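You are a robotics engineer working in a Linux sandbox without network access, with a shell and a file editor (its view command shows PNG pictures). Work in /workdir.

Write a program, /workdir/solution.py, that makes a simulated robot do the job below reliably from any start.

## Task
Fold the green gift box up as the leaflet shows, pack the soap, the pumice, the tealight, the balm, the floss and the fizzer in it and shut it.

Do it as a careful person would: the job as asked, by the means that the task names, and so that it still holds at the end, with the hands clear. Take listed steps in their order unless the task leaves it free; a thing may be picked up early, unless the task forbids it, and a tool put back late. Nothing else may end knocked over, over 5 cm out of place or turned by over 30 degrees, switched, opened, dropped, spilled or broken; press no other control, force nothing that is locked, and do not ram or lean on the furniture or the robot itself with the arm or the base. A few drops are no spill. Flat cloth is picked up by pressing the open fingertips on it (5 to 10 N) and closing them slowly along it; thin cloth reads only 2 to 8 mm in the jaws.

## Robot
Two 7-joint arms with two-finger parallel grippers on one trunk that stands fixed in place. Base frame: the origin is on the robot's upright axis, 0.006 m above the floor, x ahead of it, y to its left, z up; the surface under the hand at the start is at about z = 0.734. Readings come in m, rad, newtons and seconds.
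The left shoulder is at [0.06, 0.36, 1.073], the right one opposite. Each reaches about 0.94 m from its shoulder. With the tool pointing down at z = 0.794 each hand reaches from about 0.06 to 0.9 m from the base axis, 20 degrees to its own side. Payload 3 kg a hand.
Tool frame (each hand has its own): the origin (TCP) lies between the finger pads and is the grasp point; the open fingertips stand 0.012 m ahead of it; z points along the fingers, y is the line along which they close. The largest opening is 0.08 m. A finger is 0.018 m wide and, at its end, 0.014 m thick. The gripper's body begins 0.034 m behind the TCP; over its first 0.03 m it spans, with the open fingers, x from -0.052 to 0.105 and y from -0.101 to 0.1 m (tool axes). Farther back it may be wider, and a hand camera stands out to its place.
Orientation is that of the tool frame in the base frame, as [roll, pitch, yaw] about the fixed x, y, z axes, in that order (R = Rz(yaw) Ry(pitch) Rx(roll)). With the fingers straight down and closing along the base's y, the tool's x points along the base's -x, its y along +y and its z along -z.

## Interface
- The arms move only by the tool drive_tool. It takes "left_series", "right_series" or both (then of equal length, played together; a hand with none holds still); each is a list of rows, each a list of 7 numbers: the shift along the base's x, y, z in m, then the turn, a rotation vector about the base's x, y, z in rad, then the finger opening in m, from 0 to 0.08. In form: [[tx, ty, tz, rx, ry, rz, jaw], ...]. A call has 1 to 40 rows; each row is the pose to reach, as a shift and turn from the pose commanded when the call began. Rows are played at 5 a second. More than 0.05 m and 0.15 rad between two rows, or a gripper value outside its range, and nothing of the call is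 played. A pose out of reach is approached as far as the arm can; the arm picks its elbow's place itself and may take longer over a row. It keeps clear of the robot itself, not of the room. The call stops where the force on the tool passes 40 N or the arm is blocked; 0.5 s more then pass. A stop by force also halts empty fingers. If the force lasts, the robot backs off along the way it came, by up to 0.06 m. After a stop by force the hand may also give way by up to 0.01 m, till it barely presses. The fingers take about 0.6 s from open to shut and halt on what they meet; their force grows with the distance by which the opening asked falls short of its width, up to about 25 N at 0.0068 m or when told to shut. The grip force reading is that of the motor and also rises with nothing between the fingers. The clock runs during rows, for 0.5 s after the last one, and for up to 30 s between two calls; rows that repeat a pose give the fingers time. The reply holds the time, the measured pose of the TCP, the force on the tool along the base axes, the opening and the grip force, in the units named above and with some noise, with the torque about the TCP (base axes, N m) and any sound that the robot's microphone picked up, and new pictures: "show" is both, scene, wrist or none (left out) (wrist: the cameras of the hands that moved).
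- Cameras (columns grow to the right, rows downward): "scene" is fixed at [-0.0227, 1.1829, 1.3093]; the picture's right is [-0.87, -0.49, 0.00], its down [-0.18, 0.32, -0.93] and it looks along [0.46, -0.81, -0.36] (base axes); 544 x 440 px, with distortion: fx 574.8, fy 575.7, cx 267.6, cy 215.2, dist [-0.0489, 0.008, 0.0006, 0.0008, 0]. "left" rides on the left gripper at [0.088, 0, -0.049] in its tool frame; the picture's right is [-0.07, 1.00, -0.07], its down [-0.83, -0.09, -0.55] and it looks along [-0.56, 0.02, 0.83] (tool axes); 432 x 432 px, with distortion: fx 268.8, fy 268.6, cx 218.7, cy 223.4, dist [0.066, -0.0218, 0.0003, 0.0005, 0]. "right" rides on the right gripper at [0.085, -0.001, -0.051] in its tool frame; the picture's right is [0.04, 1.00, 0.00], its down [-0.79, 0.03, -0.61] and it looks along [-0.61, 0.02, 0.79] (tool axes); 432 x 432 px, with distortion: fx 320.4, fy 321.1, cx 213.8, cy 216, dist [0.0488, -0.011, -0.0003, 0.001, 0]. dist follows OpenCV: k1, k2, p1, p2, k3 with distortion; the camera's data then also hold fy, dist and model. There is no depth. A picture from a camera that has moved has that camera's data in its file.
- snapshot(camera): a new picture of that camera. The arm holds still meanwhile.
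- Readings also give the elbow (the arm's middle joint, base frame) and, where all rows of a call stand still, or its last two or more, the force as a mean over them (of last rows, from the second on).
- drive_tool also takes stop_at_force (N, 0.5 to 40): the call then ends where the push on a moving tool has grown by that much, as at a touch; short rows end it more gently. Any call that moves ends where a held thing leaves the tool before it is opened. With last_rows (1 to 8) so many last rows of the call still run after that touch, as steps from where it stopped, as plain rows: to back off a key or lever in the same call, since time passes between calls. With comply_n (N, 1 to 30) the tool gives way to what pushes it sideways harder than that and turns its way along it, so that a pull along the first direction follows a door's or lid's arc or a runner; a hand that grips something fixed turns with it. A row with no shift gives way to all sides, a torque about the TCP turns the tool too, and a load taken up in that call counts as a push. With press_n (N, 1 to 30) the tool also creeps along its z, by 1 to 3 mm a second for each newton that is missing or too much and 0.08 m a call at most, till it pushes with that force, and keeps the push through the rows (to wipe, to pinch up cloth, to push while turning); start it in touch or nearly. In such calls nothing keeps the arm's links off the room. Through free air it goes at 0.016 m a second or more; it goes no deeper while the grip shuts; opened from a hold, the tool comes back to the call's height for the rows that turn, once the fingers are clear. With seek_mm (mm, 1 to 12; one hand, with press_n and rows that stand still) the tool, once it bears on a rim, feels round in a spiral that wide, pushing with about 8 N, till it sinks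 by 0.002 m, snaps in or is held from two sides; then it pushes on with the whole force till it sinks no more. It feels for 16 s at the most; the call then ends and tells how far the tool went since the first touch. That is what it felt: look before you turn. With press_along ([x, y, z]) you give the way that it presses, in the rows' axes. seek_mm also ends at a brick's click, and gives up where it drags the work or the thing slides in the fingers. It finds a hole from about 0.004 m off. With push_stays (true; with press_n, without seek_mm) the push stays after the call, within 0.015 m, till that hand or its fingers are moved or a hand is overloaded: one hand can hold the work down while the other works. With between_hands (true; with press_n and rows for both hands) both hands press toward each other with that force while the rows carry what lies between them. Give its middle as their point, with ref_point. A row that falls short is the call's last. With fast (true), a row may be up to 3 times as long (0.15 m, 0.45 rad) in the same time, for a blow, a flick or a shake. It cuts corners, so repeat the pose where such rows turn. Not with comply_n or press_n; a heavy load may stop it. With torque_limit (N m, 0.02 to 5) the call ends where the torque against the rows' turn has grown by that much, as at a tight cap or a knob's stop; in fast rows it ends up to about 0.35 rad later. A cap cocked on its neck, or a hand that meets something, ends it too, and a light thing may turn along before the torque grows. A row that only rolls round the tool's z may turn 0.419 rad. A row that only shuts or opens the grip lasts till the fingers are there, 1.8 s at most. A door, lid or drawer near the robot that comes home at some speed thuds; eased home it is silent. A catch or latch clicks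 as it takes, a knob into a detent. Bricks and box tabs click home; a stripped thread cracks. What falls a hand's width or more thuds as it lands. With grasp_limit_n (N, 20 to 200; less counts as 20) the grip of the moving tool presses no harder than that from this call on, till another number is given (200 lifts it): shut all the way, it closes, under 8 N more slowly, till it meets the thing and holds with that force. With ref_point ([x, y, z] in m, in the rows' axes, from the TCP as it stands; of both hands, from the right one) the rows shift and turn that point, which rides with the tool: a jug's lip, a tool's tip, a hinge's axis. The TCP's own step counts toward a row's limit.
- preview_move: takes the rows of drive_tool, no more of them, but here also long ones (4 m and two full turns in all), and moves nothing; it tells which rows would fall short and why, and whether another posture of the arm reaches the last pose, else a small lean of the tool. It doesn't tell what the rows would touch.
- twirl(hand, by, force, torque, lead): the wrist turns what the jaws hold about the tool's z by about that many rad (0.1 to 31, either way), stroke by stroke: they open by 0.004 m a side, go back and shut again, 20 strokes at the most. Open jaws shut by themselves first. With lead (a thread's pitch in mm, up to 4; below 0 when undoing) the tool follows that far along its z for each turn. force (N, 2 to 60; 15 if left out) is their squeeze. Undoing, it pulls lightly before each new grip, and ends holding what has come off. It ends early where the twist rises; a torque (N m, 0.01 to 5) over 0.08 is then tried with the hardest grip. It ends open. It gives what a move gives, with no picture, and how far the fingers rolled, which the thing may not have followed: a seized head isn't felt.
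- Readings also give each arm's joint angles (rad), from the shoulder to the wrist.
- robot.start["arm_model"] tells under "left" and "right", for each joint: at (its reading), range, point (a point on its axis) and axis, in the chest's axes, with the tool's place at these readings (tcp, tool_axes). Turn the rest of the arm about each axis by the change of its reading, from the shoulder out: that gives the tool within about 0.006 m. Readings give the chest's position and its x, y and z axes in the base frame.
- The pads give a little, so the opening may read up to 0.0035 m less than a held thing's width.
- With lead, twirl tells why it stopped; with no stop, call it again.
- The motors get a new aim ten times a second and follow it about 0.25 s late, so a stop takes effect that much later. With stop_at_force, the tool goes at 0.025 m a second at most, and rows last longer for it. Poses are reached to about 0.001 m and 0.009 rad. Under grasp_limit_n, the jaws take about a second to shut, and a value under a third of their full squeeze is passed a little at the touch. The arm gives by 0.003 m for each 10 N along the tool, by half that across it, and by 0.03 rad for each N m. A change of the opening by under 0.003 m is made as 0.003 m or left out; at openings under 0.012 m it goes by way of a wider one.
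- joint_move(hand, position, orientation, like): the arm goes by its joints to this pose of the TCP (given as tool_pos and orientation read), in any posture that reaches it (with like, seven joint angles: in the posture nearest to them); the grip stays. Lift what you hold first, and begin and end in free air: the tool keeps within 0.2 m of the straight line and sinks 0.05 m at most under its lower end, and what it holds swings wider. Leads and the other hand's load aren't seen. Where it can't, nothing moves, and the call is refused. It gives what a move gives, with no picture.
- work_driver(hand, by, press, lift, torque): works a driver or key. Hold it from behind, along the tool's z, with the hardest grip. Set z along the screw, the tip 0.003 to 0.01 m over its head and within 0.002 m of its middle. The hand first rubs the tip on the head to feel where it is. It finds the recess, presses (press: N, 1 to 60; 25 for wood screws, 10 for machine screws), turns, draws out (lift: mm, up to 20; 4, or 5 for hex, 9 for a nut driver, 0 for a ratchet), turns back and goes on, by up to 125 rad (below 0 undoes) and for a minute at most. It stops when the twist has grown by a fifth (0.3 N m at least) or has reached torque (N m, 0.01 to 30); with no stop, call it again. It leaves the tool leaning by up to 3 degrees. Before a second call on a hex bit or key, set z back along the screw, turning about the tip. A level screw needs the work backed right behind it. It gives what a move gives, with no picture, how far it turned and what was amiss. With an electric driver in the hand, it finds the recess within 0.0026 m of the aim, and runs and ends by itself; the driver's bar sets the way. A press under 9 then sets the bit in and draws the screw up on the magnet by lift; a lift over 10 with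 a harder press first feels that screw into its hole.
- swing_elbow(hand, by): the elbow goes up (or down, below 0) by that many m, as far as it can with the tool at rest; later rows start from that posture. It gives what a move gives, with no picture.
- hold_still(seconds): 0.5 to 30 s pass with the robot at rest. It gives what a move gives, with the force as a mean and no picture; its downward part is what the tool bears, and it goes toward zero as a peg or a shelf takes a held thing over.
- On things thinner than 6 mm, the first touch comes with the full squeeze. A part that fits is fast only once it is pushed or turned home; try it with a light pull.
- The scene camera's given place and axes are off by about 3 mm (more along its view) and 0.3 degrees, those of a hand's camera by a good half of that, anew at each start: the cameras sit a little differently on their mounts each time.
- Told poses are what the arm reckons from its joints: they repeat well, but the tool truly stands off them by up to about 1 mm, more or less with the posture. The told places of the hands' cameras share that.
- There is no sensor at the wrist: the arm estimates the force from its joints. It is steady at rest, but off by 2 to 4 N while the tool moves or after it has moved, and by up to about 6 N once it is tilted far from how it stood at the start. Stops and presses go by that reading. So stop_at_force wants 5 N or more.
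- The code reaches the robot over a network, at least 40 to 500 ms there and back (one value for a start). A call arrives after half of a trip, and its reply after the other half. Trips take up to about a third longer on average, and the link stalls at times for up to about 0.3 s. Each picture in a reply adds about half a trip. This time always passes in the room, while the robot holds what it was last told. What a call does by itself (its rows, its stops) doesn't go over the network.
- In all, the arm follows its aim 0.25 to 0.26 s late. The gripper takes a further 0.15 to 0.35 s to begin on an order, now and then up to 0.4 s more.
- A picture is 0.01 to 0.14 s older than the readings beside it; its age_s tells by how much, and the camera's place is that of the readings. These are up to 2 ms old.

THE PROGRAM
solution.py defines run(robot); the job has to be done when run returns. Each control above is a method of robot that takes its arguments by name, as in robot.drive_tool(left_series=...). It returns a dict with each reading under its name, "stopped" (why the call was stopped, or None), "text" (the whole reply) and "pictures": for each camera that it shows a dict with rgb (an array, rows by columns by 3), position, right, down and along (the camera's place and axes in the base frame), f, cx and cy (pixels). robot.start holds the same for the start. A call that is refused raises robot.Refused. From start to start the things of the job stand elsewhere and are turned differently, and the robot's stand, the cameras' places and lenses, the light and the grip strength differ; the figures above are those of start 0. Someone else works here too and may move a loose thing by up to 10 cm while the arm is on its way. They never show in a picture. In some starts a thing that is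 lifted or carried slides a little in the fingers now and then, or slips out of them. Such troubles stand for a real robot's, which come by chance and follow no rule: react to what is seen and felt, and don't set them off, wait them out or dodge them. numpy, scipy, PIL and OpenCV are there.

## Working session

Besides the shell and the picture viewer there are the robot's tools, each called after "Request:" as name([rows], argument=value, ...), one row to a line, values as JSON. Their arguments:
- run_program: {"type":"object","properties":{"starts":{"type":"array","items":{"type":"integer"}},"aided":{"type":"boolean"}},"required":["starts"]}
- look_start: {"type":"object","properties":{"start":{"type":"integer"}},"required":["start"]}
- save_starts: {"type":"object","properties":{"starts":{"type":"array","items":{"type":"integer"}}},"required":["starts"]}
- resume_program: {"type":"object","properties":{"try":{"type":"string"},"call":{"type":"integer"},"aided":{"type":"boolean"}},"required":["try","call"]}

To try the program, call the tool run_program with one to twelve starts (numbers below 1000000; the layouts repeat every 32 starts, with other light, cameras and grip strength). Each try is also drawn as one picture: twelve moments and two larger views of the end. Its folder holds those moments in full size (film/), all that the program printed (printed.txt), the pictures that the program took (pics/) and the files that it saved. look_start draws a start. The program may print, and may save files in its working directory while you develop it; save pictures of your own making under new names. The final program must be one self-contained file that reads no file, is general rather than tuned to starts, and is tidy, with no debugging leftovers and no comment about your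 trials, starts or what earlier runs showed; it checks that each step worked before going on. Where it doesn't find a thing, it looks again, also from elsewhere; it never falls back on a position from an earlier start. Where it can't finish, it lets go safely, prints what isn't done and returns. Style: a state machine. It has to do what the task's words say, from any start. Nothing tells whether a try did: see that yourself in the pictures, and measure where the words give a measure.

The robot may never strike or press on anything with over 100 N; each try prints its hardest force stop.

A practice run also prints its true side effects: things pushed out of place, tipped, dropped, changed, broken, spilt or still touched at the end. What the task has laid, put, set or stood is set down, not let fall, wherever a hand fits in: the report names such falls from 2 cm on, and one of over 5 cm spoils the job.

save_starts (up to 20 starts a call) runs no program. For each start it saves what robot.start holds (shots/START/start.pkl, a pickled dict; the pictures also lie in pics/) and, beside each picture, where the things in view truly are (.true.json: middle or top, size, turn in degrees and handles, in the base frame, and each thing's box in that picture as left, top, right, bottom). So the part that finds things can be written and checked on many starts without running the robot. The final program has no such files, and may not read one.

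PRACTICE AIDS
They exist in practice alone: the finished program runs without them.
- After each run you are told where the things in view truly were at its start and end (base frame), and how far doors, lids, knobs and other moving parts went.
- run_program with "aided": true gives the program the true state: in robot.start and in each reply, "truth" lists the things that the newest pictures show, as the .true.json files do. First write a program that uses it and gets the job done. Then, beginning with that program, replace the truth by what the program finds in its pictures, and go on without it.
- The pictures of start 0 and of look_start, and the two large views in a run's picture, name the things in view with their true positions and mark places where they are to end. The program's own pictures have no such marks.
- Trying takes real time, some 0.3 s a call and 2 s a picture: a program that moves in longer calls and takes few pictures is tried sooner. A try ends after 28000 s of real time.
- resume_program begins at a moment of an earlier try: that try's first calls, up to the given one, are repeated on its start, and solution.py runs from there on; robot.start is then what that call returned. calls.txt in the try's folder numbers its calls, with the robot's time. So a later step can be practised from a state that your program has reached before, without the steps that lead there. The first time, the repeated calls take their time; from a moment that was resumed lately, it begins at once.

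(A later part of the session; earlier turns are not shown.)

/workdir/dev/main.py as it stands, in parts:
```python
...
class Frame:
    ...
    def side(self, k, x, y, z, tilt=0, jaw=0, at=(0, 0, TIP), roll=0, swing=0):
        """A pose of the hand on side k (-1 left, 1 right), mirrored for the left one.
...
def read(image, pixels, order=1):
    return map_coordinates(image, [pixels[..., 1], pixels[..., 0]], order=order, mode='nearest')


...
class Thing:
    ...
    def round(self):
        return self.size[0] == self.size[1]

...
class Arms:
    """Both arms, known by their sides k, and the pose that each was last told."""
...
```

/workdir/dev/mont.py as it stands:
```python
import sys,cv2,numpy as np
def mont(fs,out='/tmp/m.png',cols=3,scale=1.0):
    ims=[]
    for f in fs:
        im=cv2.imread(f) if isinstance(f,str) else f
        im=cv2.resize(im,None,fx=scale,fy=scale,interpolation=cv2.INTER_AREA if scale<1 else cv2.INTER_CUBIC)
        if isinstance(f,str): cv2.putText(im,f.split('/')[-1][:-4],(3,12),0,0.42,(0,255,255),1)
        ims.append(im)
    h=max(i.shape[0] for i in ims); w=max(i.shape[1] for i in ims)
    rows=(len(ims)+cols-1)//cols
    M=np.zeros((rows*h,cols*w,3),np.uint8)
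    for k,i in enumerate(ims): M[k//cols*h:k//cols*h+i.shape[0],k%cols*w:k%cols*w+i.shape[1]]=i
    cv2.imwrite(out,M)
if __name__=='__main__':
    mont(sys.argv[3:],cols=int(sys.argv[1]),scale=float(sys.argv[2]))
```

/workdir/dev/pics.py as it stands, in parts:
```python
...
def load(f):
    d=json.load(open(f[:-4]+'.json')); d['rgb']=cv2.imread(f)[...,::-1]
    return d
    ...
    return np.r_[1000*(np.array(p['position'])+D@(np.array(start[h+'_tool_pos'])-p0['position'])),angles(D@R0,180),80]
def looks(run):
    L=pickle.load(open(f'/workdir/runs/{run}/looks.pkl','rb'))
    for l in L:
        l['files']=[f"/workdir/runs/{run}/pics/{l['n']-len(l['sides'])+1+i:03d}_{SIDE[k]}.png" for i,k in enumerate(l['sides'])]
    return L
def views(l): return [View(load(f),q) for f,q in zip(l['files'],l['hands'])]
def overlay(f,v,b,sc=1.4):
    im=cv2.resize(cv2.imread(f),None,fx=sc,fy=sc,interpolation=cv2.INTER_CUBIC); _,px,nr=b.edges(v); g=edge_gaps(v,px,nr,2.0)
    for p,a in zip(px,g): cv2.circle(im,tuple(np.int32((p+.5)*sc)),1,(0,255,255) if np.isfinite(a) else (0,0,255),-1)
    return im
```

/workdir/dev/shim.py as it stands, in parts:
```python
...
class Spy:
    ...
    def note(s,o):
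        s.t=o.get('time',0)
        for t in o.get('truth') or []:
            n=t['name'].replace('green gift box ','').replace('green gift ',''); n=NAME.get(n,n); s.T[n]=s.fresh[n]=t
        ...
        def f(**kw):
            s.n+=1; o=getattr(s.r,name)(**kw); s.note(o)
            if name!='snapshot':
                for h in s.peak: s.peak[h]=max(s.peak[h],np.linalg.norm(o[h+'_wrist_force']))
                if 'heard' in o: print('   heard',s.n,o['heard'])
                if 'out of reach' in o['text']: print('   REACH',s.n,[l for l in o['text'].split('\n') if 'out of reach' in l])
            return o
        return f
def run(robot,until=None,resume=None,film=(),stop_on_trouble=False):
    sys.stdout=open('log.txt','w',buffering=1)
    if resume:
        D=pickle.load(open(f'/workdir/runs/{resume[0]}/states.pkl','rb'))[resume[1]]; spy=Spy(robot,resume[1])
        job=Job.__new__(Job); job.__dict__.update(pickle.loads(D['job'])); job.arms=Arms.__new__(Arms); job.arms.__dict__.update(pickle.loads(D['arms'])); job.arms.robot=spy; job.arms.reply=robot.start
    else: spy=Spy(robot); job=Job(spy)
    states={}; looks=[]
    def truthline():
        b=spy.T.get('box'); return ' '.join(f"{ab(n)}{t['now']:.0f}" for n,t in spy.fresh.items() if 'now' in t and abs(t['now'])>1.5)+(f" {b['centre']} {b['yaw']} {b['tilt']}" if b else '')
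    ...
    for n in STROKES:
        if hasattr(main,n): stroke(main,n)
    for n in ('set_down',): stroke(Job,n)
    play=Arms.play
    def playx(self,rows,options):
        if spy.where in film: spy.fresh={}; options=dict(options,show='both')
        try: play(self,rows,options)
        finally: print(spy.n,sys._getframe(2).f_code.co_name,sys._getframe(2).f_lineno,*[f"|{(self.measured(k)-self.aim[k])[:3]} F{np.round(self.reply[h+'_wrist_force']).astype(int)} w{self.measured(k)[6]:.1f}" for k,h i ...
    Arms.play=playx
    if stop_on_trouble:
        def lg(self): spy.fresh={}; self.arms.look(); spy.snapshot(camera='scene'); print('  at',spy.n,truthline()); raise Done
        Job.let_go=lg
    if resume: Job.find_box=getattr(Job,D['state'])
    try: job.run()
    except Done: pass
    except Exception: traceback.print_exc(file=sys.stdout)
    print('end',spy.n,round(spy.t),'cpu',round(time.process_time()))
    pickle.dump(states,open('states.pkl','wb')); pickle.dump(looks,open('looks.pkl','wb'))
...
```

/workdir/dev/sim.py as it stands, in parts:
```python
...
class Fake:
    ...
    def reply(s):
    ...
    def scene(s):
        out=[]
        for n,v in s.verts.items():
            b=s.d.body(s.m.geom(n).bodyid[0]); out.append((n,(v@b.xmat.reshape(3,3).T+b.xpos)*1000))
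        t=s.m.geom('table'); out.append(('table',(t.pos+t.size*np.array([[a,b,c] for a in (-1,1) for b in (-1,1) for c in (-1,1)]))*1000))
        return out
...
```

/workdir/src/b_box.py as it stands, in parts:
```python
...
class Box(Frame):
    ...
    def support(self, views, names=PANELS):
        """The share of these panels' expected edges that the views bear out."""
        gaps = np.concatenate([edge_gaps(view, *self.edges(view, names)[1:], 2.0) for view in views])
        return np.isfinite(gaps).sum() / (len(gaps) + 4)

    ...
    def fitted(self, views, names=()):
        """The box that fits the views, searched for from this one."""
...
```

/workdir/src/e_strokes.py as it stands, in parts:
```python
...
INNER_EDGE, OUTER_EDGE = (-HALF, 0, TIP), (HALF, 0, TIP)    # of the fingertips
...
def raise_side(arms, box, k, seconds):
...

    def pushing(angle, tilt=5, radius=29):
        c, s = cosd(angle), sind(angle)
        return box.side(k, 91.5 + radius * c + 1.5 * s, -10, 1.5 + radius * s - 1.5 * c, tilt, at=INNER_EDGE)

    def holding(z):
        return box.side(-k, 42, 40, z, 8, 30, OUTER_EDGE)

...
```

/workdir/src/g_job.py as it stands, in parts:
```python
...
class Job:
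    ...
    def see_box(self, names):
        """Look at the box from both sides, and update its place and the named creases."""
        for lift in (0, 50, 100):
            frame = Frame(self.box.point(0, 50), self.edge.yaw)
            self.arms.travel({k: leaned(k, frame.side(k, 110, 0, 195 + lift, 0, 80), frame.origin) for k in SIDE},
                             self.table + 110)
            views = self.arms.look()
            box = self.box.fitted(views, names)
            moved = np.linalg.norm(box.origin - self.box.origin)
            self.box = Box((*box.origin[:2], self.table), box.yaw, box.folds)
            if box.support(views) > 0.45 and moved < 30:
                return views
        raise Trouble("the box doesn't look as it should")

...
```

View /tmp/m.png

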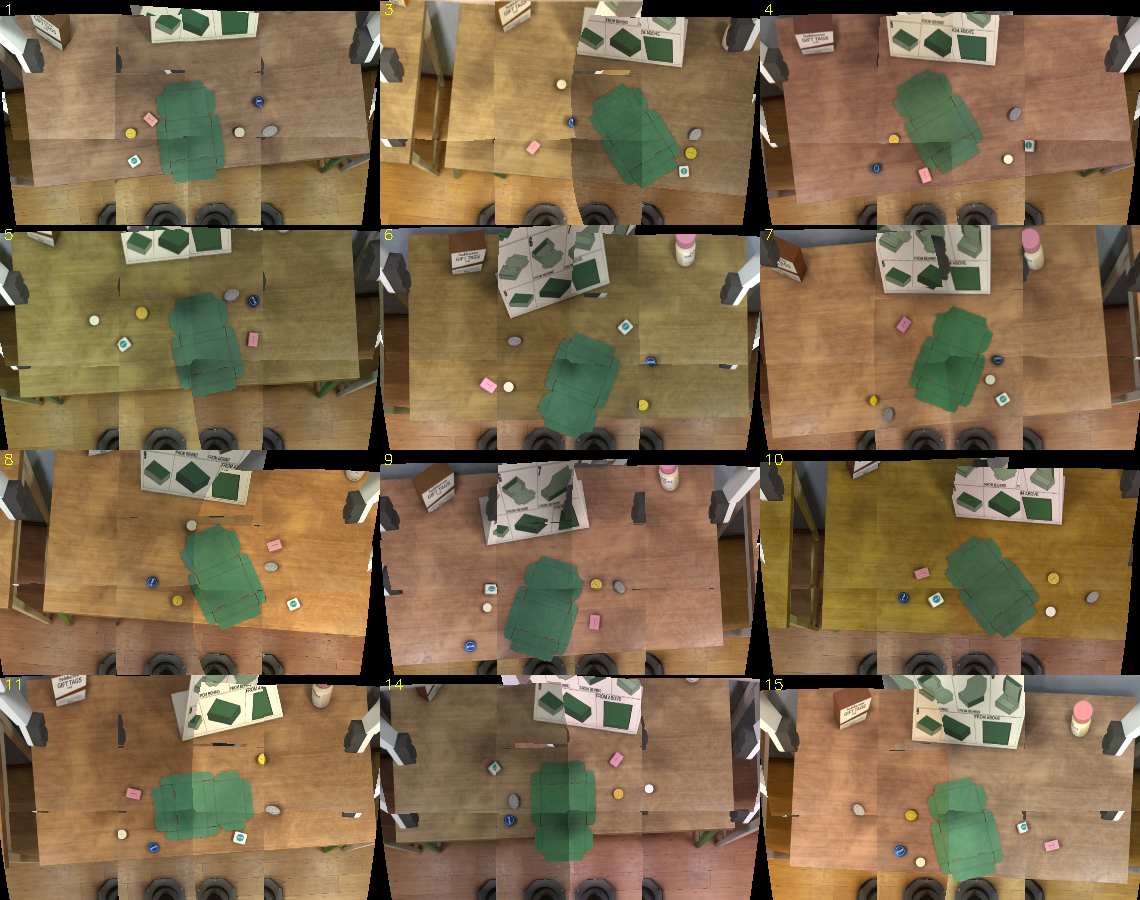

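```bash
cd /workdir/dev && python - <<'E'
s=open('pics.py').read()
a=s.index("def looks("); b=s.index("def views(")
s=s[:a]+'''def looks(run):
    L=pickle.load(open(f'/workdir/runs/{run}/looks.pkl','rb'))
    fs=sorted([f for f in glob.glob(f'/workdir/runs/{run}/pics/*t.png') if '/000_' not in f],key=lambda f:int(f.split('/')[-1].split('_')[0]))
    both={f.rsplit('_',1)[0] for f in glob.glob(f'/workdir/runs/{run}/pics/*scene.png')}; fs=[f for f in fs if f.rsplit('_',1)[0] not in both]
    for l in L[::-1]: l['files']=[fs.pop() for k in l['sides']][::-1]
    return L
'''+s[b:]
open('pics.py','w').write(s)
s=open('shim.py').read()
s=s.replace("s.t=o.get('time',0)","s.t=o.get('time') or s.__dict__.get('t',0)")
open('shim.py','w').write(s)
E
python - <<'E'
from pics import *; from mont import mont
L=[l for l in looks('045_start2') if l['by']=='see_box']; print([l['n'] for l in L]); l=L[-1]; V=views(l); b=l['box'].fitted(V); print(b.origin,b.support(V))
mont([overlay(f,v,b,1.2) for f,v in zip(l['files'],V)],cols=2)
E
```

```text
[22, 36, 50, 64, 78, 87]
[418.6  -0.4 738.3] 0.6344916344916345
```

View /tmp/m.png

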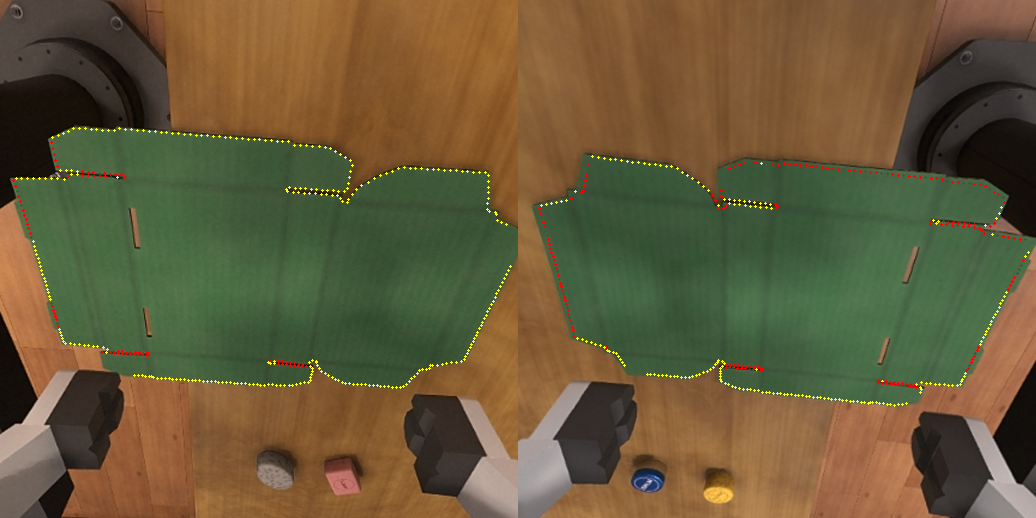

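```bash
cd /workdir/dev && ls ../runs/025_start2/pics/*t.png | tail -4; ls ../runs/039_start2/pics/*t.png | tail -2;  python mont.py 2 1.2 $(ls ../runs/025_start2/pics/*t.png | tail -2)
```

```text
../runs/025_start2/pics/059_left.png
../runs/025_start2/pics/060_left.png
../runs/025_start2/pics/067_left.png
../runs/025_start2/pics/067_right.png
../runs/039_start2/pics/155_left.png
../runs/039_start2/pics/156_left.png
```

View /tmp/m.png

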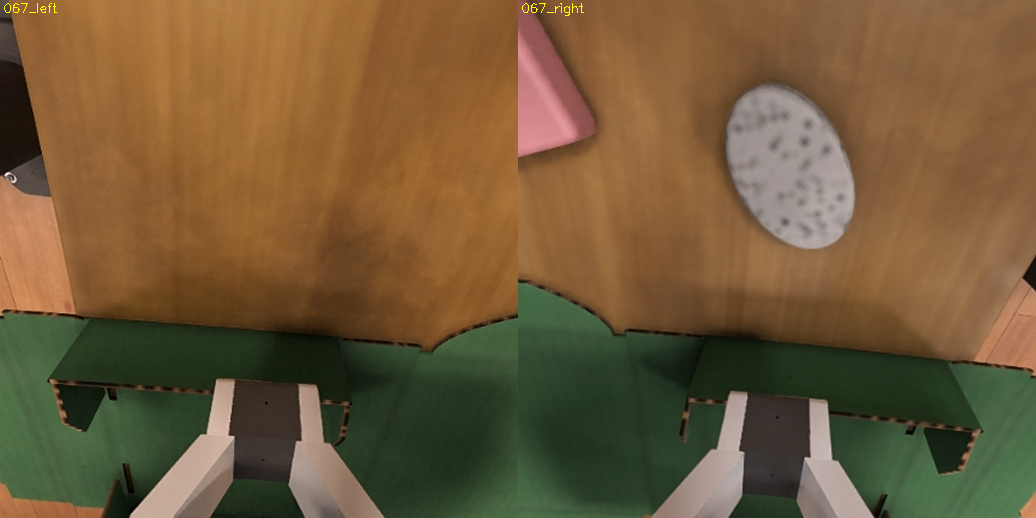

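```bash
cd /workdir && python - <<'E'
s=open('dev/shim.py').read()
s=s.replace("stop_on_trouble=False):","stop_on_trouble=False,margin=False):")
s=s.replace("""    Arms.play=playx
""","""        if margin and spy.where:
            d=(self.aim[1]-self.aim[-1])[:3]*(1,1,0)
            if np.linalg.norm(d)<200:
                spy.n+=1; o=robot.preview_move(left_series=[[0,-0.002*i,0,0,0,0,self.aim[-1][6]/1000] for i in range(1,21)]); t=o['text'] if isinstance(o,dict) else str(o)
                if 'meet' in t: print('     margin',sys._getframe(2).f_code.co_name,sys._getframe(2).f_lineno,t[:130].replace('\\n',' '),np.round(self.reply['left_elbow'],2).tolist(),np.round(self.reply['right_elbow'],2).tolist())
    Arms.play=playx
""")
open('dev/shim.py','w').write(s)
s=open('src/e_strokes.py').read()
s=s.replace("def pushing(angle, tilt=5, radius=29)","def pushing(angle, tilt=8, radius=29)").replace("box.side(-k, 42, 40, z, 8, 30, OUTER_EDGE)","box.side(-k, 42, 40, z, 13, 30, OUTER_EDGE)")
open('src/e_strokes.py','w').write(s)
E
sed -i 's/box.support(views) > 0.45/box.support(views) > 0.25/' src/g_job.py; dev/use "stop_on_trouble=True,margin=True,resume=('045_start2',84)"
```

```text
(no output)
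```

Request:
resume_program(try="045_start2", call=84, aided=true)

```text
start 2: the simulator could not run this start; take another
```

```bash
cd /workdir && dev/l
```

```text
== 045_start2/
> find_box call 0 t 0
> feel_table call 13 t 0
  table 742.2 [0.742, 0.745] 394.5 -91.8 ['0.99', '0.97', '0.96', '0.89', '0.88', '0.73']
> raise_sides call 19 t 26
  box sup 0.40 err [-1.3 -1.3] -0.2 at [ 46. 171.] 1 
  saw pumi 0.99 e[-0.5 -2.4] 0 w-1 
  set_down  F 2 2 
> raise_sides call 33 t 49
  box sup 0.48 err [-1.5 -1.2] -0.2 at [ 46. 171.] 1 
  saw balm 0.90 e[-0.2 -1.1] w-1 
  set_down  F 4 1 
> raise_sides call 47 t 72
  box sup 0.47 err [-1.7 -1.3] -0.2 at [ 46. 170.] 1 
  saw soap 0.90 e[-1.  -3.1] -0 w-1 
  set_down  F 1 1 
> raise_sides call 61 t 94
  box sup 0.55 err [-1.5 -1.2] -0.2 at [ 46. 170.] 1 
  saw flos 0.77 e[-0.4 -0.7] -0 w-2 
  set_down  F 3 1 
> raise_sides call 75 t 117
  box sup 0.50 err [-1.3 -1.2] -0.2 at [ 46. 171.] 1 
  slide  F 9 11 
> raise_sides call 84 t 134
  box sup 0.34 err [-1.4 -0.4] 0.0 at [-0. 24.] -0 
   REACH 91 ['left hand out of reach, approached as far as the arm can: row 5 (row 5: the arm would meet the other arm; short by 0.003 m and 0.052 rad)']
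raise_sides: a pose is out of reach
  at 94 ls134 [0.421, 0.0, 0.744] -91.0 0
end 94 0 cpu 7
```

```bash
cd /workdir && ls && ls src dev runs | head -150 && wc -l src/*.py && cat dev/use dev/shim.py dev/l
```

```text
dev
pics
runs
shots
solution.py
src
start0
dev:
__pycache__
f
geo.py
l
lay.py
lay2.py
lib0.py
lib1.py
main.py
man.py
mk
mont.py
ortho.py
pics.py
shim.py
sim.py
t1.py
t2.py
t3.py
use
v1.py
v2.py
v3.py
v4.py
v5.py
v6.py
v7.py
vis0.py

runs:
003_start0
004_start0
005_start2
006_start2
007_start2
008_start2
009_start2
010_start2
011_start2
012_start2
013_start2
014_start2
015_start2
016_start2
017_start2
018_start2
019_start2
020_start2
021_start2
022_start2
023_start2
024_start2
025_start2
026_start2
027_start2
028_start2
029_start2
030_start2
031_start2
032_start2
033_start2
034_start2
035_start2
036_start2
037_start2
038_start2
039_start2
040_start2
041_start2
042_start2
043_start2
044_start1
044_start10
044_start11
044_start14
044_start15
044_start3
044_start4
044_start5
044_start6
044_start7
044_start8
044_start9
045_start2

src:
a_geometry.py
b_box.py
c_things.py
d_arms.py
e_strokes.py
f_handling.py
g_job.py
  195 src/a_geometry.py
  203 src/b_box.py
  141 src/c_things.py
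   74 src/d_arms.py
  257 src/e_strokes.py
   88 src/f_handling.py
  334 src/g_job.py
 1292 total
#!/bin/bash
cd /workdir; dev/mk
printf "import sys; sys.path.insert(0,'/workdir/dev')\nimport shim\ndef run(robot): shim.run(robot,%s)\n" "$1" > solution.py
cd dev; python -c "import shim"; python -m pyflakes main.py 2>/dev/null
import sys,pickle,os,time,traceback
import main
from main import *
np.set_printoptions(precision=1,suppress=True,linewidth=220)
NAME={'front wall':'front','wall top':'top','inner wall':'inner','back wall':'back','lid flap':'flap','left lid wing':'left wing','right lid wing':'right wing'}
def ab(n): return ''.join(w[0] for w in n.split()) if ' ' in n else n[:2]
class Done(BaseException): pass
class Spy:
    def __init__(s,r,n=0):
        s.r=r; s.n=n; s.T={}; s.fresh={}; s.Refused=r.Refused; s.start=r.start; s.peak={'left':0,'right':0}; s.note(r.start); s.det=open('detail.txt','w',buffering=1); s.where=''
    def note(s,o):
        s.t=o.get('time') or s.__dict__.get('t',0)
        for t in o.get('truth') or []:
            n=t['name'].replace('green gift box ','').replace('green gift ',''); n=NAME.get(n,n); s.T[n]=s.fresh[n]=t
    def __getattr__(s,name):
        def f(**kw):
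            s.n+=1; o=getattr(s.r,name)(**kw); s.note(o)
            if name!='snapshot':
                for h in s.peak: s.peak[h]=max(s.peak[h],np.linalg.norm(o[h+'_wrist_force']))
                if 'heard' in o: print('   heard',s.n,o['heard'])
                if 'out of reach' in o['text']: print('   REACH',s.n,[l for l in o['text'].split('\n') if 'out of reach' in l])
            return o
        return f
def run(robot,until=None,resume=None,film=(),stop_on_trouble=False,margin=False):
    sys.stdout=open('log.txt','w',buffering=1)
    if resume:
        D=pickle.load(open(f'/workdir/runs/{resume[0]}/states.pkl','rb'))[resume[1]]; spy=Spy(robot,resume[1])
        job=Job.__new__(Job); job.__dict__.update(pickle.loads(D['job'])); job.arms=Arms.__new__(Arms); job.arms.__dict__.update(pickle.loads(D['arms'])); job.arms.robot=spy; job.arms.reply=robot.start
    else: spy=Spy(robot); job=Job(spy)
    states={}; looks=[]
    def truthline():
        b=spy.T.get('box'); return ' '.join(f"{ab(n)}{t['now']:.0f}" for n,t in spy.fresh.items() if 'now' in t and abs(t['now'])>1.5)+(f" {b['centre']} {b['yaw']} {b['tilt']}" if b else '')
    def wrapstate(name):
        f=getattr(Job,name)
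        def g(self):
            if name==until: raise Done
            states[spy.n]=dict(state=name,job=pickle.dumps({k:v for k,v in self.__dict__.items() if k not in('arms','edge_views','views')}),arms=pickle.dumps({k:v for k,v in self.arms.__dict__.items() if k not in('robot','reply','seen')}))
            print(f'> {name} call {spy.n} t {spy.t:.0f}'); return f(self)
        g.__name__=name; setattr(Job,name,g)
    for n in STATES:
        if hasattr(Job,n): wrapstate(n)
    def after(owner,name,post):
        f=getattr(owner,name)
        def g(*a,**k):
            pre=job.box; r=f(*a,**k); post(r,pre,*a); return r
        setattr(owner,name,g)
    def sawbox(views,pre,self,names=(),*a):
        b=self.box; t=spy.T.get('box'); s=f'  box sup {b.support(views):.2f}'
        s+=f" err {(b.origin-1000*np.array(t['centre']))[:2]} {wrap(b.yaw-t['yaw']):.1f}" if t else ''
        print(s,'at',self.edge.local(b.origin)[:2].round(),f'{wrap(b.yaw-self.edge.yaw):.0f}',' '.join(f"{ab(n)} {b.folds[n]:.0f}"+(f"/{spy.T[n]['now']:.0f}" if n in spy.fresh else '') for n in PANELS if n in names))
    after(Job,'see_box',sawbox)
    look=Arms.look
    def lookx(self,sides=SIDE):
        pics=[]; snap=spy.snapshot; n0=spy.n; old=spy.fresh; spy.fresh={}
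        def sn(camera): o=snap(camera=camera); pics.append((o['pictures'][camera],self.measured(-1 if camera=='left' else 1))); return o
        spy.snapshot=sn; r=look(self,sides); del spy.snapshot
        if pics: looks.append(dict(n=spy.n,by=sys._getframe(1).f_code.co_name,hands=[q for p,q in pics],sides=list(sides),box=job.box,T=dict(spy.T),fresh=list(spy.fresh),table=job.table,names=sys._getframe(1).f_locals.get('names'),thing=sys._getframe(1).f_locals.get('thing') or sys._getframe(2).f_locals.get('name')))
        else: spy.fresh=old
        return r
    Arms.look=lookx
    def err(t):
        u=spy.T.get(t.name)
        return f"{t.name[:4]} {t.score:.2f}"+(f" e{(t.place-1000*np.array(u['centre']))[:2]}"+('' if t.round else f" {wrap(t.yaw-u['yaw'],180):.0f}")+f" w{t.size[1]-1000*u['size'][1]:.0f}"+(f" TILT{u['tilt']}" if u['tilt']>2 else '') if u else f' {t.place[:2].round()}')
    after(Job,'see_thing',lambda t,*a:print('  saw',err(t),'' if t.flat else t.face))
    after(Job,'see_contents',lambda r,*a:job.contents and print('  in:',*[err(t)+f' r{room_for_lid(job.box,t.outline()[0]):.0f};' for t in ([job.contents[n] for n in KINDS if n in job.contents][-1 if len(job.contents)<6 else 0:])]))
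    after(main,'choose_slot',lambda t,*a:print('  slot',job.box.local(t.place)[:2]-SLOTS[t.name][:2],f'room {t.score:.1f}'))
    after(Job,'feel_table',lambda r,*a:print(f'  table {job.table:.1f}',spy.T['box']['foot_top_z'] if spy.T else '',job.edge.origin[0],round(job.edge.yaw,1),[f'{t.score:.2f}' for t in job.things.values()]))
    def stroke(owner,name):
        f=getattr(owner,name)
        def g(*a,**k):
            spy.peak={'left':0,'right':0}; spy.where=name
            try: r=f(*a,**k)
            finally: spy.where=''
            print(f'  {name}',a[2] if len(a)>2 and isinstance(a[2],int) else '',f"F {spy.peak['left']:.0f} {spy.peak['right']:.0f}",'' if r is None else np.round(r,1)); return r
        setattr(owner,name,g)
    for n in STROKES:
        if hasattr(main,n): stroke(main,n)
    for n in ('set_down',): stroke(Job,n)
    play=Arms.play
    def playx(self,rows,options):
        if spy.where in film: spy.fresh={}; options=dict(options,show='both')
        try: play(self,rows,options)
        finally: print(spy.n,sys._getframe(2).f_code.co_name,sys._getframe(2).f_lineno,*[f"|{(self.measured(k)-self.aim[k])[:3]} F{np.round(self.reply[h+'_wrist_force']).astype(int)} w{self.measured(k)[6]:.1f}" for k,h in SIDE.items()],truthline() if spy.where in film else '',file=spy.det)
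        if margin and spy.where:
            d=(self.aim[1]-self.aim[-1])[:3]*(1,1,0)
            if np.linalg.norm(d)<200:
                spy.n+=1; o=robot.preview_move(left_series=[[0,-0.002*i,0,0,0,0,self.aim[-1][6]/1000] for i in range(1,21)]); t=o['text'] if isinstance(o,dict) else str(o)
                if 'meet' in t: print('     margin',sys._getframe(2).f_code.co_name,sys._getframe(2).f_lineno,t[:130].replace('\n',' '),np.round(self.reply['left_elbow'],2).tolist(),np.round(self.reply['right_elbow'],2).tolist())
    Arms.play=playx
    if stop_on_trouble:
        def lg(self): spy.fresh={}; self.arms.look(); spy.snapshot(camera='scene'); print('  at',spy.n,truthline()); raise Done
        Job.let_go=lg
    if resume: Job.find_box=getattr(Job,D['state'])
    try: job.run()
    except Done: pass
    except Exception: traceback.print_exc(file=sys.stdout)
    print('end',spy.n,round(spy.t),'cpu',round(time.process_time()))
    pickle.dump(states,open('states.pkl','wb')); pickle.dump(looks,open('looks.pkl','wb'))
STATES='find_box feel_table raise_sides turn_ears fold_front seat_tabs crease_lid pack shut check_lid'.split()
STROKES='slide raise_side fold_ears roll_front lock_front crease_wing crease_flap lower_lid tuck_flap press_lid'.split()
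#!/bin/bash
cd /workdir/runs; for d in $(ls -d */ | tail -${1:-1}); do echo "== $d"; cut -c1-${2:-220} $d/log.txt; done
```

```bash
cd /workdir && cat src/a_geometry.py src/b_box.py
```

```text
"""Fold the green gift box, pack the six things in it and shut it.

Lengths are in mm and angles in degrees. The box's own frame has its origin on the table under
the middle of its floor, x to the right and y toward the lid. A hand's pose is the vector
[x, y, z, heading, tilt, roll, jaw]; the heading is the side on which its camera stands.
"""
import itertools
from collections import Counter
from dataclasses import dataclass, replace

import cv2
import numpy as np
from scipy.ndimage import map_coordinates
from scipy.optimize import least_squares, minimize
from scipy.spatial import ConvexHull
from scipy.spatial.transform import Rotation

SIDE = {-1: 'left', 1: 'right'}
FLIP = np.diag([1.0, -1.0, -1.0])
TIP, HALF, THICK = 12.0, 8.7, 13.5      # a fingertip's lead on the TCP, half width and thickness
REACH = 785                             # how far from its shoulder an upright hand works
WEIGHTS = (1, 2.5, 1.5)                 # how much brightness, red to green and green to blue count in an edge


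# ---------------------------------------------------------------- geometry

def vec(*values):
    return np.array(values, float)


def unit(v):
    return v / np.linalg.norm(v, axis=-1, keepdims=True)


def cosd(angle):
    return np.cos(np.radians(angle))


def sind(angle):
    return np.sin(np.radians(angle))


def wrap(angle, period=360):
    return (angle + period / 2) % period - period / 2


def rz(angle):
    c, s = cosd(angle), sind(angle)
    return np.array([[c, -s, 0], [s, c, 0], [0, 0, 1]])


def axes(q):
    """The tool's axes in a pose."""
    return Rotation.from_euler('ZYX', q[3:6], degrees=True).as_matrix() @ FLIP


def angles(tool_axes, near):
    """Heading (the one nearest to `near`), tilt and roll of these tool axes."""
    heading, tilt, roll = Rotation.from_matrix(tool_axes @ FLIP).as_euler('ZYX', degrees=True)
    return near + wrap(heading - near), tilt, roll


def pose(point, heading=180, tilt=0, roll=0, jaw=0, at=(0, 0, TIP)):
    """The pose that puts the tool's point `at` on `point`."""
    q = vec(0, 0, 0, heading, tilt, roll, jaw)
    q[:3] = np.asarray(point) - axes(q) @ at
    return q


def shifted(q, shift):
    return np.r_[q[:3] + shift, q[3:]]


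def opened(q, jaw):
    return np.r_[q[:6], np.clip(jaw, 0, 80)]


def raised(q, z):
    return shifted(q, (0, 0, max(z - q[2], 0)))


def swung(q, point, axis, angle):
    """The pose turned about a line."""
    turn = Rotation.from_rotvec(np.radians(angle) * axis).as_matrix()
    return np.r_[point + turn @ (q[:3] - point), angles(turn @ axes(q), q[3]), q[6]]


def from_shoulder(k, point):
    return np.r_[point[:2] - (60, -360 * k), 0]


def leaned(k, q, point):
    """The pose, leaned about the point toward the shoulder as far as the arm's reach needs."""
    axis = unit(np.cross(from_shoulder(k, q), (0, 0, 1)))
    for angle in range(0, 41, 2):
        lean = swung(q, point, axis, angle)
        if np.linalg.norm(from_shoulder(k, lean[:3] - 207 * axes(lean)[:, 2])) < REACH:
            break
    return lean


def finger(q, sign, rise=0):
    """Points round one finger, that far up from its tip."""
    corners = [(x, sign * (q[6] / 2 + y), TIP - rise) for x in (-HALF, 0, HALF) for y in (0, THICK + 0.35 * rise)]
    return q[:3] + np.array(corners) @ axes(q).T


class Frame:
    """A frame that lies on the table."""

    def __init__(self, origin, yaw):
        self.origin, self.yaw, self.turn = np.array(origin, float), yaw, rz(yaw)

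    def point(self, x, y, z=0):
        return self.origin + self.turn @ vec(x, y, z)

    def local(self, points):
        return (points - self.origin) @ self.turn

    def toward(self, other, share):
        return Frame(self.origin + share * (other.origin - self.origin),
                     self.yaw + share * wrap(other.yaw - self.yaw))

    def side(self, k, x, y, z, tilt=0, jaw=0, at=(0, 0, TIP), roll=0, swing=0):
        """A pose of the hand on side k (-1 left, 1 right), mirrored for the left one.

        Unswung, the camera points outward; `at` is (outward, toward the lid, along the fingers).
        """
        heading = 180 + wrap(self.yaw + 90) + k * (90 + swing)
        return pose(self.point(k * x, y, z), heading, tilt, k * roll, jaw, (at[0], -k * at[1], at[2]))


def read(image, pixels, order=1):
    return map_coordinates(image, [pixels[..., 1], pixels[..., 0]], order=order, mode='nearest')


class View:
    """A picture from a hand's camera, less the part that its fingers hide."""

    def __init__(self, picture, hand):
        self.eye = 1000 * np.asarray(picture['position'], float)
        self.axes = np.column_stack([picture['right'], picture['down'], picture['along']])
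        self.focal = vec(picture['f'], picture.get('fy', picture['f']))
        self.centre = vec(picture['cx'], picture['cy'])
        self.dist = picture.get('dist', np.zeros(5))
        r, g, b = np.moveaxis(np.log(cv2.GaussianBlur(np.float32(picture['rgb']), (0, 0), 0.7) + 10), 2, 0)
        self.colour = np.dstack([(r + g) / 2, r - g, g - b])
        self.clear = np.ones(r.shape, np.uint8)
        for sign in (-1, 1):
            outline = self.project(np.r_[finger(hand, sign, -2), finger(hand, sign, 45)])
            cv2.fillConvexPoly(self.clear, cv2.convexHull(np.int32(outline)), 0)
        self.clear = cv2.erode(self.clear, np.ones((13, 13)), borderValue=0)
        card = np.median(np.r_[(g - r)[(g - r > 0.14) & (g - b > 0.05)], np.full(500, 0.36)])
        self.green = np.float32(np.clip(np.minimum(g - r - 0.45 * card, g - b + 0.2) / (0.4 * card), -1, 1) * self.clear)

    def project(self, points):
        seen = (points - self.eye) @ self.axes
        x, y = np.moveaxis(np.clip(seen[..., :2] / np.maximum(seen[..., 2:], 1), -1.3, 1.3), -1, 0)
        k1, k2, p1, p2, k3 = self.dist
        r = x * x + y * y
        gain = 1 + r * (k1 + r * (k2 + r * k3))
        return self.centre + self.focal * np.stack(
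            [x * gain + 2 * p1 * x * y + p2 * (r + 2 * x * x),
             y * gain + 2 * p2 * x * y + p1 * (r + 2 * y * y)], -1)

    def shows(self, pixels):
        return read(self.clear, pixels, order=0) > 0

    def plan(self, image, xs, ys, z):
        """The image laid out on a level plane (rows along x), and where it is known."""
        x, y = np.meshgrid(xs, ys, indexing='ij')
        pixels = self.project(np.dstack([x, y, np.full(x.shape, z)])).astype(np.float32)
        return (cv2.remap(image, pixels, None, cv2.INTER_LINEAR, borderMode=cv2.BORDER_REPLICATE),
                self.shows(pixels))


def find_table_edge(groups, z, nearest, farthest):
    """The frame on the table's front edge: the line that is an edge in each group of views."""
    xs, ys = np.arange(180, 680, 1.5), np.arange(-540, 541, 6.0)
    slopes = np.tan(np.radians(np.arange(-12, 12.1, 0.2)))
    rows = np.arange(len(xs))[:, None] + slopes[:, None, None] * ys / 1.5
    columns = np.broadcast_to(np.arange(len(ys)), rows.shape)
    score = (xs > nearest) & (xs < farthest)
    for group in groups:
        total, count = 0, 0
        for view in group:
            image, known = view.plan(view.colour, xs, ys, z)
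            rise = np.linalg.norm(np.gradient(cv2.GaussianBlur(image, (0, 0), 1.5), axis=0) * WEIGHTS, axis=2)
            total, count = total + np.tanh(rise / 0.05) * known, count + known
        total, count = (map_coordinates(np.float32(a), [rows, columns], order=1).sum(2) for a in (total, count))
        score = score * (total + 8) / (count + 30)
    slope, row = np.unravel_index(score.argmax(), score.shape)
    return Frame((xs[row], 0, z), -90 - np.degrees(np.arctan(slopes[slope])))


# ---------------------------------------------------------------- seeing the box

class Panel:
    """One convex piece of the 3 mm card as it lies in the flat blank; its first edge is its crease."""

    def __init__(self, parent, corners, creases=(0,)):
        self.parent = parent
        self.corners = np.c_[np.array(corners, float), np.zeros(len(corners))]
        steps = np.roll(self.corners, -1, 0) - self.corners
        outward = unit(np.cross(steps, (0, 0, 1)))
        outward *= np.sign(outward[0] @ (self.corners[0] - self.corners.mean(0)))
        self.axis = np.cross((0, 0, 1), outward[0])
        self.solid = np.r_[self.corners + (0, 0, 1.5), self.corners - (0, 0, 1.5)]
        self.normals = np.r_[outward, [(0, 0, 1), (0, 0, -1)]]
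        self.offsets = np.r_[np.sum(outward * self.corners, 1), 1.5, 1.5]
        self.is_green = np.r_[np.isin(np.arange(len(corners)), creases), True, True]
        counts = np.maximum(np.linalg.norm(steps, axis=1) // 4, 1).astype(int)
        edge = np.repeat(np.arange(len(corners)), counts)
        share = np.concatenate([(np.arange(n) + 0.5) / n for n in counts])
        self.rim = self.corners[edge] + share[:, None] * steps[edge]
        self.rim_along, self.rim_out = unit(steps)[edge], outward[edge]

    def hit(self, eye, rays):
        """How far along each ray it meets the card, and whether the card is green there."""
        slope = rays @ self.normals.T + 1e-9
        reach = (self.offsets - self.normals @ eye) / slope
        entry = np.where(slope < 0, reach, -np.inf)
        met = entry.max(1) < np.where(slope > 0, reach, np.inf).min(1)
        return np.where(met, entry.max(1), np.inf), met & self.is_green[entry.argmax(1)]


def cut_blank():
    def strip(parent, y0, y1, half0, half1, creases=(0, 2)):
        return Panel(parent, [(-half0, y0), (half0, y0), (half1, y1), (-half1, y1)], creases)

    panels = {'floor': strip(None, -64, 64, 91.5, 91.5, range(4)),
              'front': strip('floor', -64, -102, 92.5, 92.5),
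              'top': strip('front', -102, -109, 88, 88),
              'inner': strip('top', -109, -144, 88, 85.5, (0,)),
              'back': strip('floor', 64, 102, 91.5, 91.5),
              'lid': strip('back', 102, 220.3, 86.7, 86.7, range(4)),
              'flap': strip('lid', 220.3, 249, 81, 70.5, (0,))}
    for k, side in SIDE.items():
        for name, parent, corners, creases in (
                ('side', 'floor', [(91.5, -61), (91.5, 61), (128.5, 61), (128.5, -61)], (0, 1, 3)),
                ('front ear', f'{side} side', [(95, -61), (126.7, -61), (126.7, -89), (117.5, -109), (95, -109)], (0,)),
                ('back ear', f'{side} side', [(95, 61), (126.7, 61), (126.7, 87), (117.5, 106), (95, 106)], (0,)),
                ('wing', 'lid', [(86.7, 107.5), (86.7, 213), (116, 202), (116, 141), (108, 126), (99, 114)], (0,))):
            panels[f'{side} {name}'] = Panel(parent, np.array(corners) * (k, 1), creases)
    return panels


PANELS = cut_blank()


class Box(Frame):
    """The box's place on the table and the angle of each crease."""

    def __init__(self, origin, yaw, folds=None):
        super().__init__(origin, yaw)
        self.folds = dict(folds or dict.fromkeys(PANELS, 0.0))

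    def changed(self, names, change):
        """The box after a change of x, y, z, yaw and the named creases."""
        folds = {name: self.folds[name] + by for name, by in zip(names, change[4:])}
        return Box(self.origin + change[:3], self.yaw + change[3], self.folds | folds)

    def folded(self, folds):
        return Box(self.origin, self.yaw, self.folds | folds)

    def is_begun(self):
        return any(self.folds.values())

    def frames(self):
        """The turn and shift that carry each panel from the flat blank into the room."""
        frames = {None: (self.turn, self.origin + (0, 0, 1.5))}
        turns = Rotation.from_rotvec([p.axis * self.folds[n] for n, p in PANELS.items()], degrees=True)
        for (name, panel), fold in zip(PANELS.items(), turns.as_matrix()):
            turn, shift = frames[panel.parent]
            frames[name] = turn @ fold, shift + turn @ (panel.corners[0] - fold @ panel.corners[0])
        del frames[None]
        return frames

    def solids(self):
        return [PANELS[name].solid @ turn.T + shift for name, (turn, shift) in self.frames().items()]

    def distance(self, points):
        """How far the points lie outside of it, seen from above."""
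        hulls = [ConvexHull(solid[:, :2]).equations for solid in self.solids()]
        return np.min([np.max(points[..., :2] @ hull[:, :2].T + hull[:, 2], -1) for hull in hulls], 0)

    def cover(self, views):
        """How much more green than other ground the box's shape covers in the views."""
        solids, total = self.solids(), 0
        ends = np.cumsum([len(solid) for solid in solids])[:-1]
        for view in views:
            green = view.green[::2, ::2]
            mask = np.zeros(green.shape, np.uint8)
            for pixels in np.split(np.int32(8 * view.project(np.concatenate(solids))), ends):
                cv2.fillConvexPoly(mask, cv2.convexHull(pixels), 1, shift=4)
            total += green[mask > 0].sum()
        return total

    def edges(self, view, names=PANELS):
        """Where the view should show green ending: rim points by panel, pixels, outward normals."""
        frames, owners, rims, points, steps = self.frames(), [], [], [], []
        for name in names:
            panel, (turn, shift) = PANELS[name], frames[name]
            eye = (view.eye - shift) @ turn
            rim = panel.rim + (0, 0, 1.5 * np.sign(eye[2]))
            step = unit(np.cross(rim - eye, panel.rim_along))
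            step *= np.sign(np.sum(step * panel.rim_out, 1, keepdims=True) + 1e-9)
            owners += [name] * len(rim)
            rims.append(rim)
            points.append(rim @ turn.T + shift)
            steps.append(step @ turn.T)
        owners, rims, points, steps = np.array(owners), *map(np.concatenate, (rims, points, steps))
        rays = np.r_[points - 1.3 * steps, points + 1.3 * steps] - view.eye
        reach, green = map(np.array, zip(*(PANELS[name].hit((view.eye - shift) @ turn, rays @ turn)
                                           for name, (turn, shift) in frames.items())))
        first = reach.argmin(0)
        inside, outside = np.split(green[first, np.arange(len(rays))], 2)
        pixels = view.project(points)
        keep = inside & ~outside & (np.array(list(frames))[first[:len(points)]] == owners) & view.shows(pixels)
        return ({name: rims[keep & (owners == name)] for name in names}, pixels[keep],
                unit(view.project((points + steps)[keep]) - pixels[keep]))

    def support(self, views, names=PANELS):
        """The share of these panels' expected edges that the views bear out."""
        gaps = np.concatenate([edge_gaps(view, *self.edges(view, names)[1:], 2.0) for view in views])
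        return np.isfinite(gaps).sum() / (len(gaps) + 4)

    def snapped(self, views, names=()):
        """The box with its place and the named creases fitted to the nearest edges."""
        box = self
        for reach in (10, 6, 4, 3):
            targets = []
            for view in views:
                rims, pixels, normals = box.edges(view)
                gaps = edge_gaps(view, pixels, normals, reach)
                targets.append((view, rims, pixels + gaps[:, None] * normals, normals))

            def misfit(change):
                frames, parts = box.changed(names, change).frames(), [0.1 * change]
                for view, rims, found, normals in targets:
                    points = np.concatenate([rim @ frames[n][0].T + frames[n][1] for n, rim in rims.items()])
                    parts.append(np.nan_to_num(np.sum((view.project(points) - found) * normals, 1)))
                return np.concatenate(parts)

            fit = least_squares(misfit, np.zeros(4 + len(names)), loss='cauchy', f_scale=reach / 3, max_nfev=12)
            box = box.changed(names, fit.x)
        return box

    def fitted(self, views, names=()):
        """The box that fits the views, searched for from this one."""
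        box, best = self, self.cover(views)
        outer = [name for name in names if 'ear' not in name]
        for size in (8, 4, 2):
            moves = np.diag(size * np.r_[1, 1, 0, 0.5, np.ones(len(outer))])
            for _ in range(12):
                before = best
                for move in np.r_[moves, -moves]:
                    trial = box.changed(outer, move)
                    cover = trial.cover(views)
                    if cover > best + 5:
                        box, best = trial, cover
                if best == before:
                    break
        box = box.snapped(views, outer)
        for name in names:
            if name.startswith(('left', 'right')):
                trials = [box.folded({name: angle}) for angle in range(-48 if 'ear' in name else 0, 136, 3)]
                box = max(trials, key=lambda t: t.support(views, [name]) - abs(t.folds[name] - self.folds[name]) / 400)
        return box.snapped(views, names)


def edge_gaps(view, pixels, normals, reach):
    """How far along each normal green ends in the picture; nan where it doesn't within reach."""
    steps = np.arange(-reach, reach + 0.1, 0.5)
    green = read(view.green, pixels[:, None] + steps[:, None] * normals[:, None])
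    before, after = green[:, :-1], green[:, 1:]
    gaps = np.where((before > 0) & (after <= 0), steps[:-1] + 0.5 * before / np.maximum(before - after, 1e-6), np.inf)
    gaps = gaps[np.arange(len(gaps)), np.abs(gaps).argmin(1)]
    return np.where(np.isfinite(gaps), gaps, np.nan)


def find_blank(views, z):
    """The flat blank in these views of the table, or None."""
    xs, ys = np.arange(150, 1100, 4.0), np.arange(-750, 750, 4.0)
    plans = [view.plan(view.green, xs, ys, z + 3) for view in views]
    green = np.float32(sum(image * known for image, known in plans) / (0.01 + sum(known for _, known in plans)))
    found = []
    for yaw in range(-180, 180, 4):
        shape = np.zeros((141, 141), np.float32)
        for panel in PANELS.values():
            cv2.fillConvexPoly(shape, np.int32(np.round((panel.corners @ rz(yaw).T)[:, 1::-1] / 4 + 70)), 1)
        match = cv2.filter2D(green, -1, shape / shape.sum(), borderType=cv2.BORDER_CONSTANT)
        row, column = np.unravel_index(match.argmax(), match.shape)
        found.append((match.max(), xs[row], ys[column], yaw))
    score, x, y, yaw = max(found)
    return Box((x, y, z), yaw).snapped(views) if score > 0.6 else None
```

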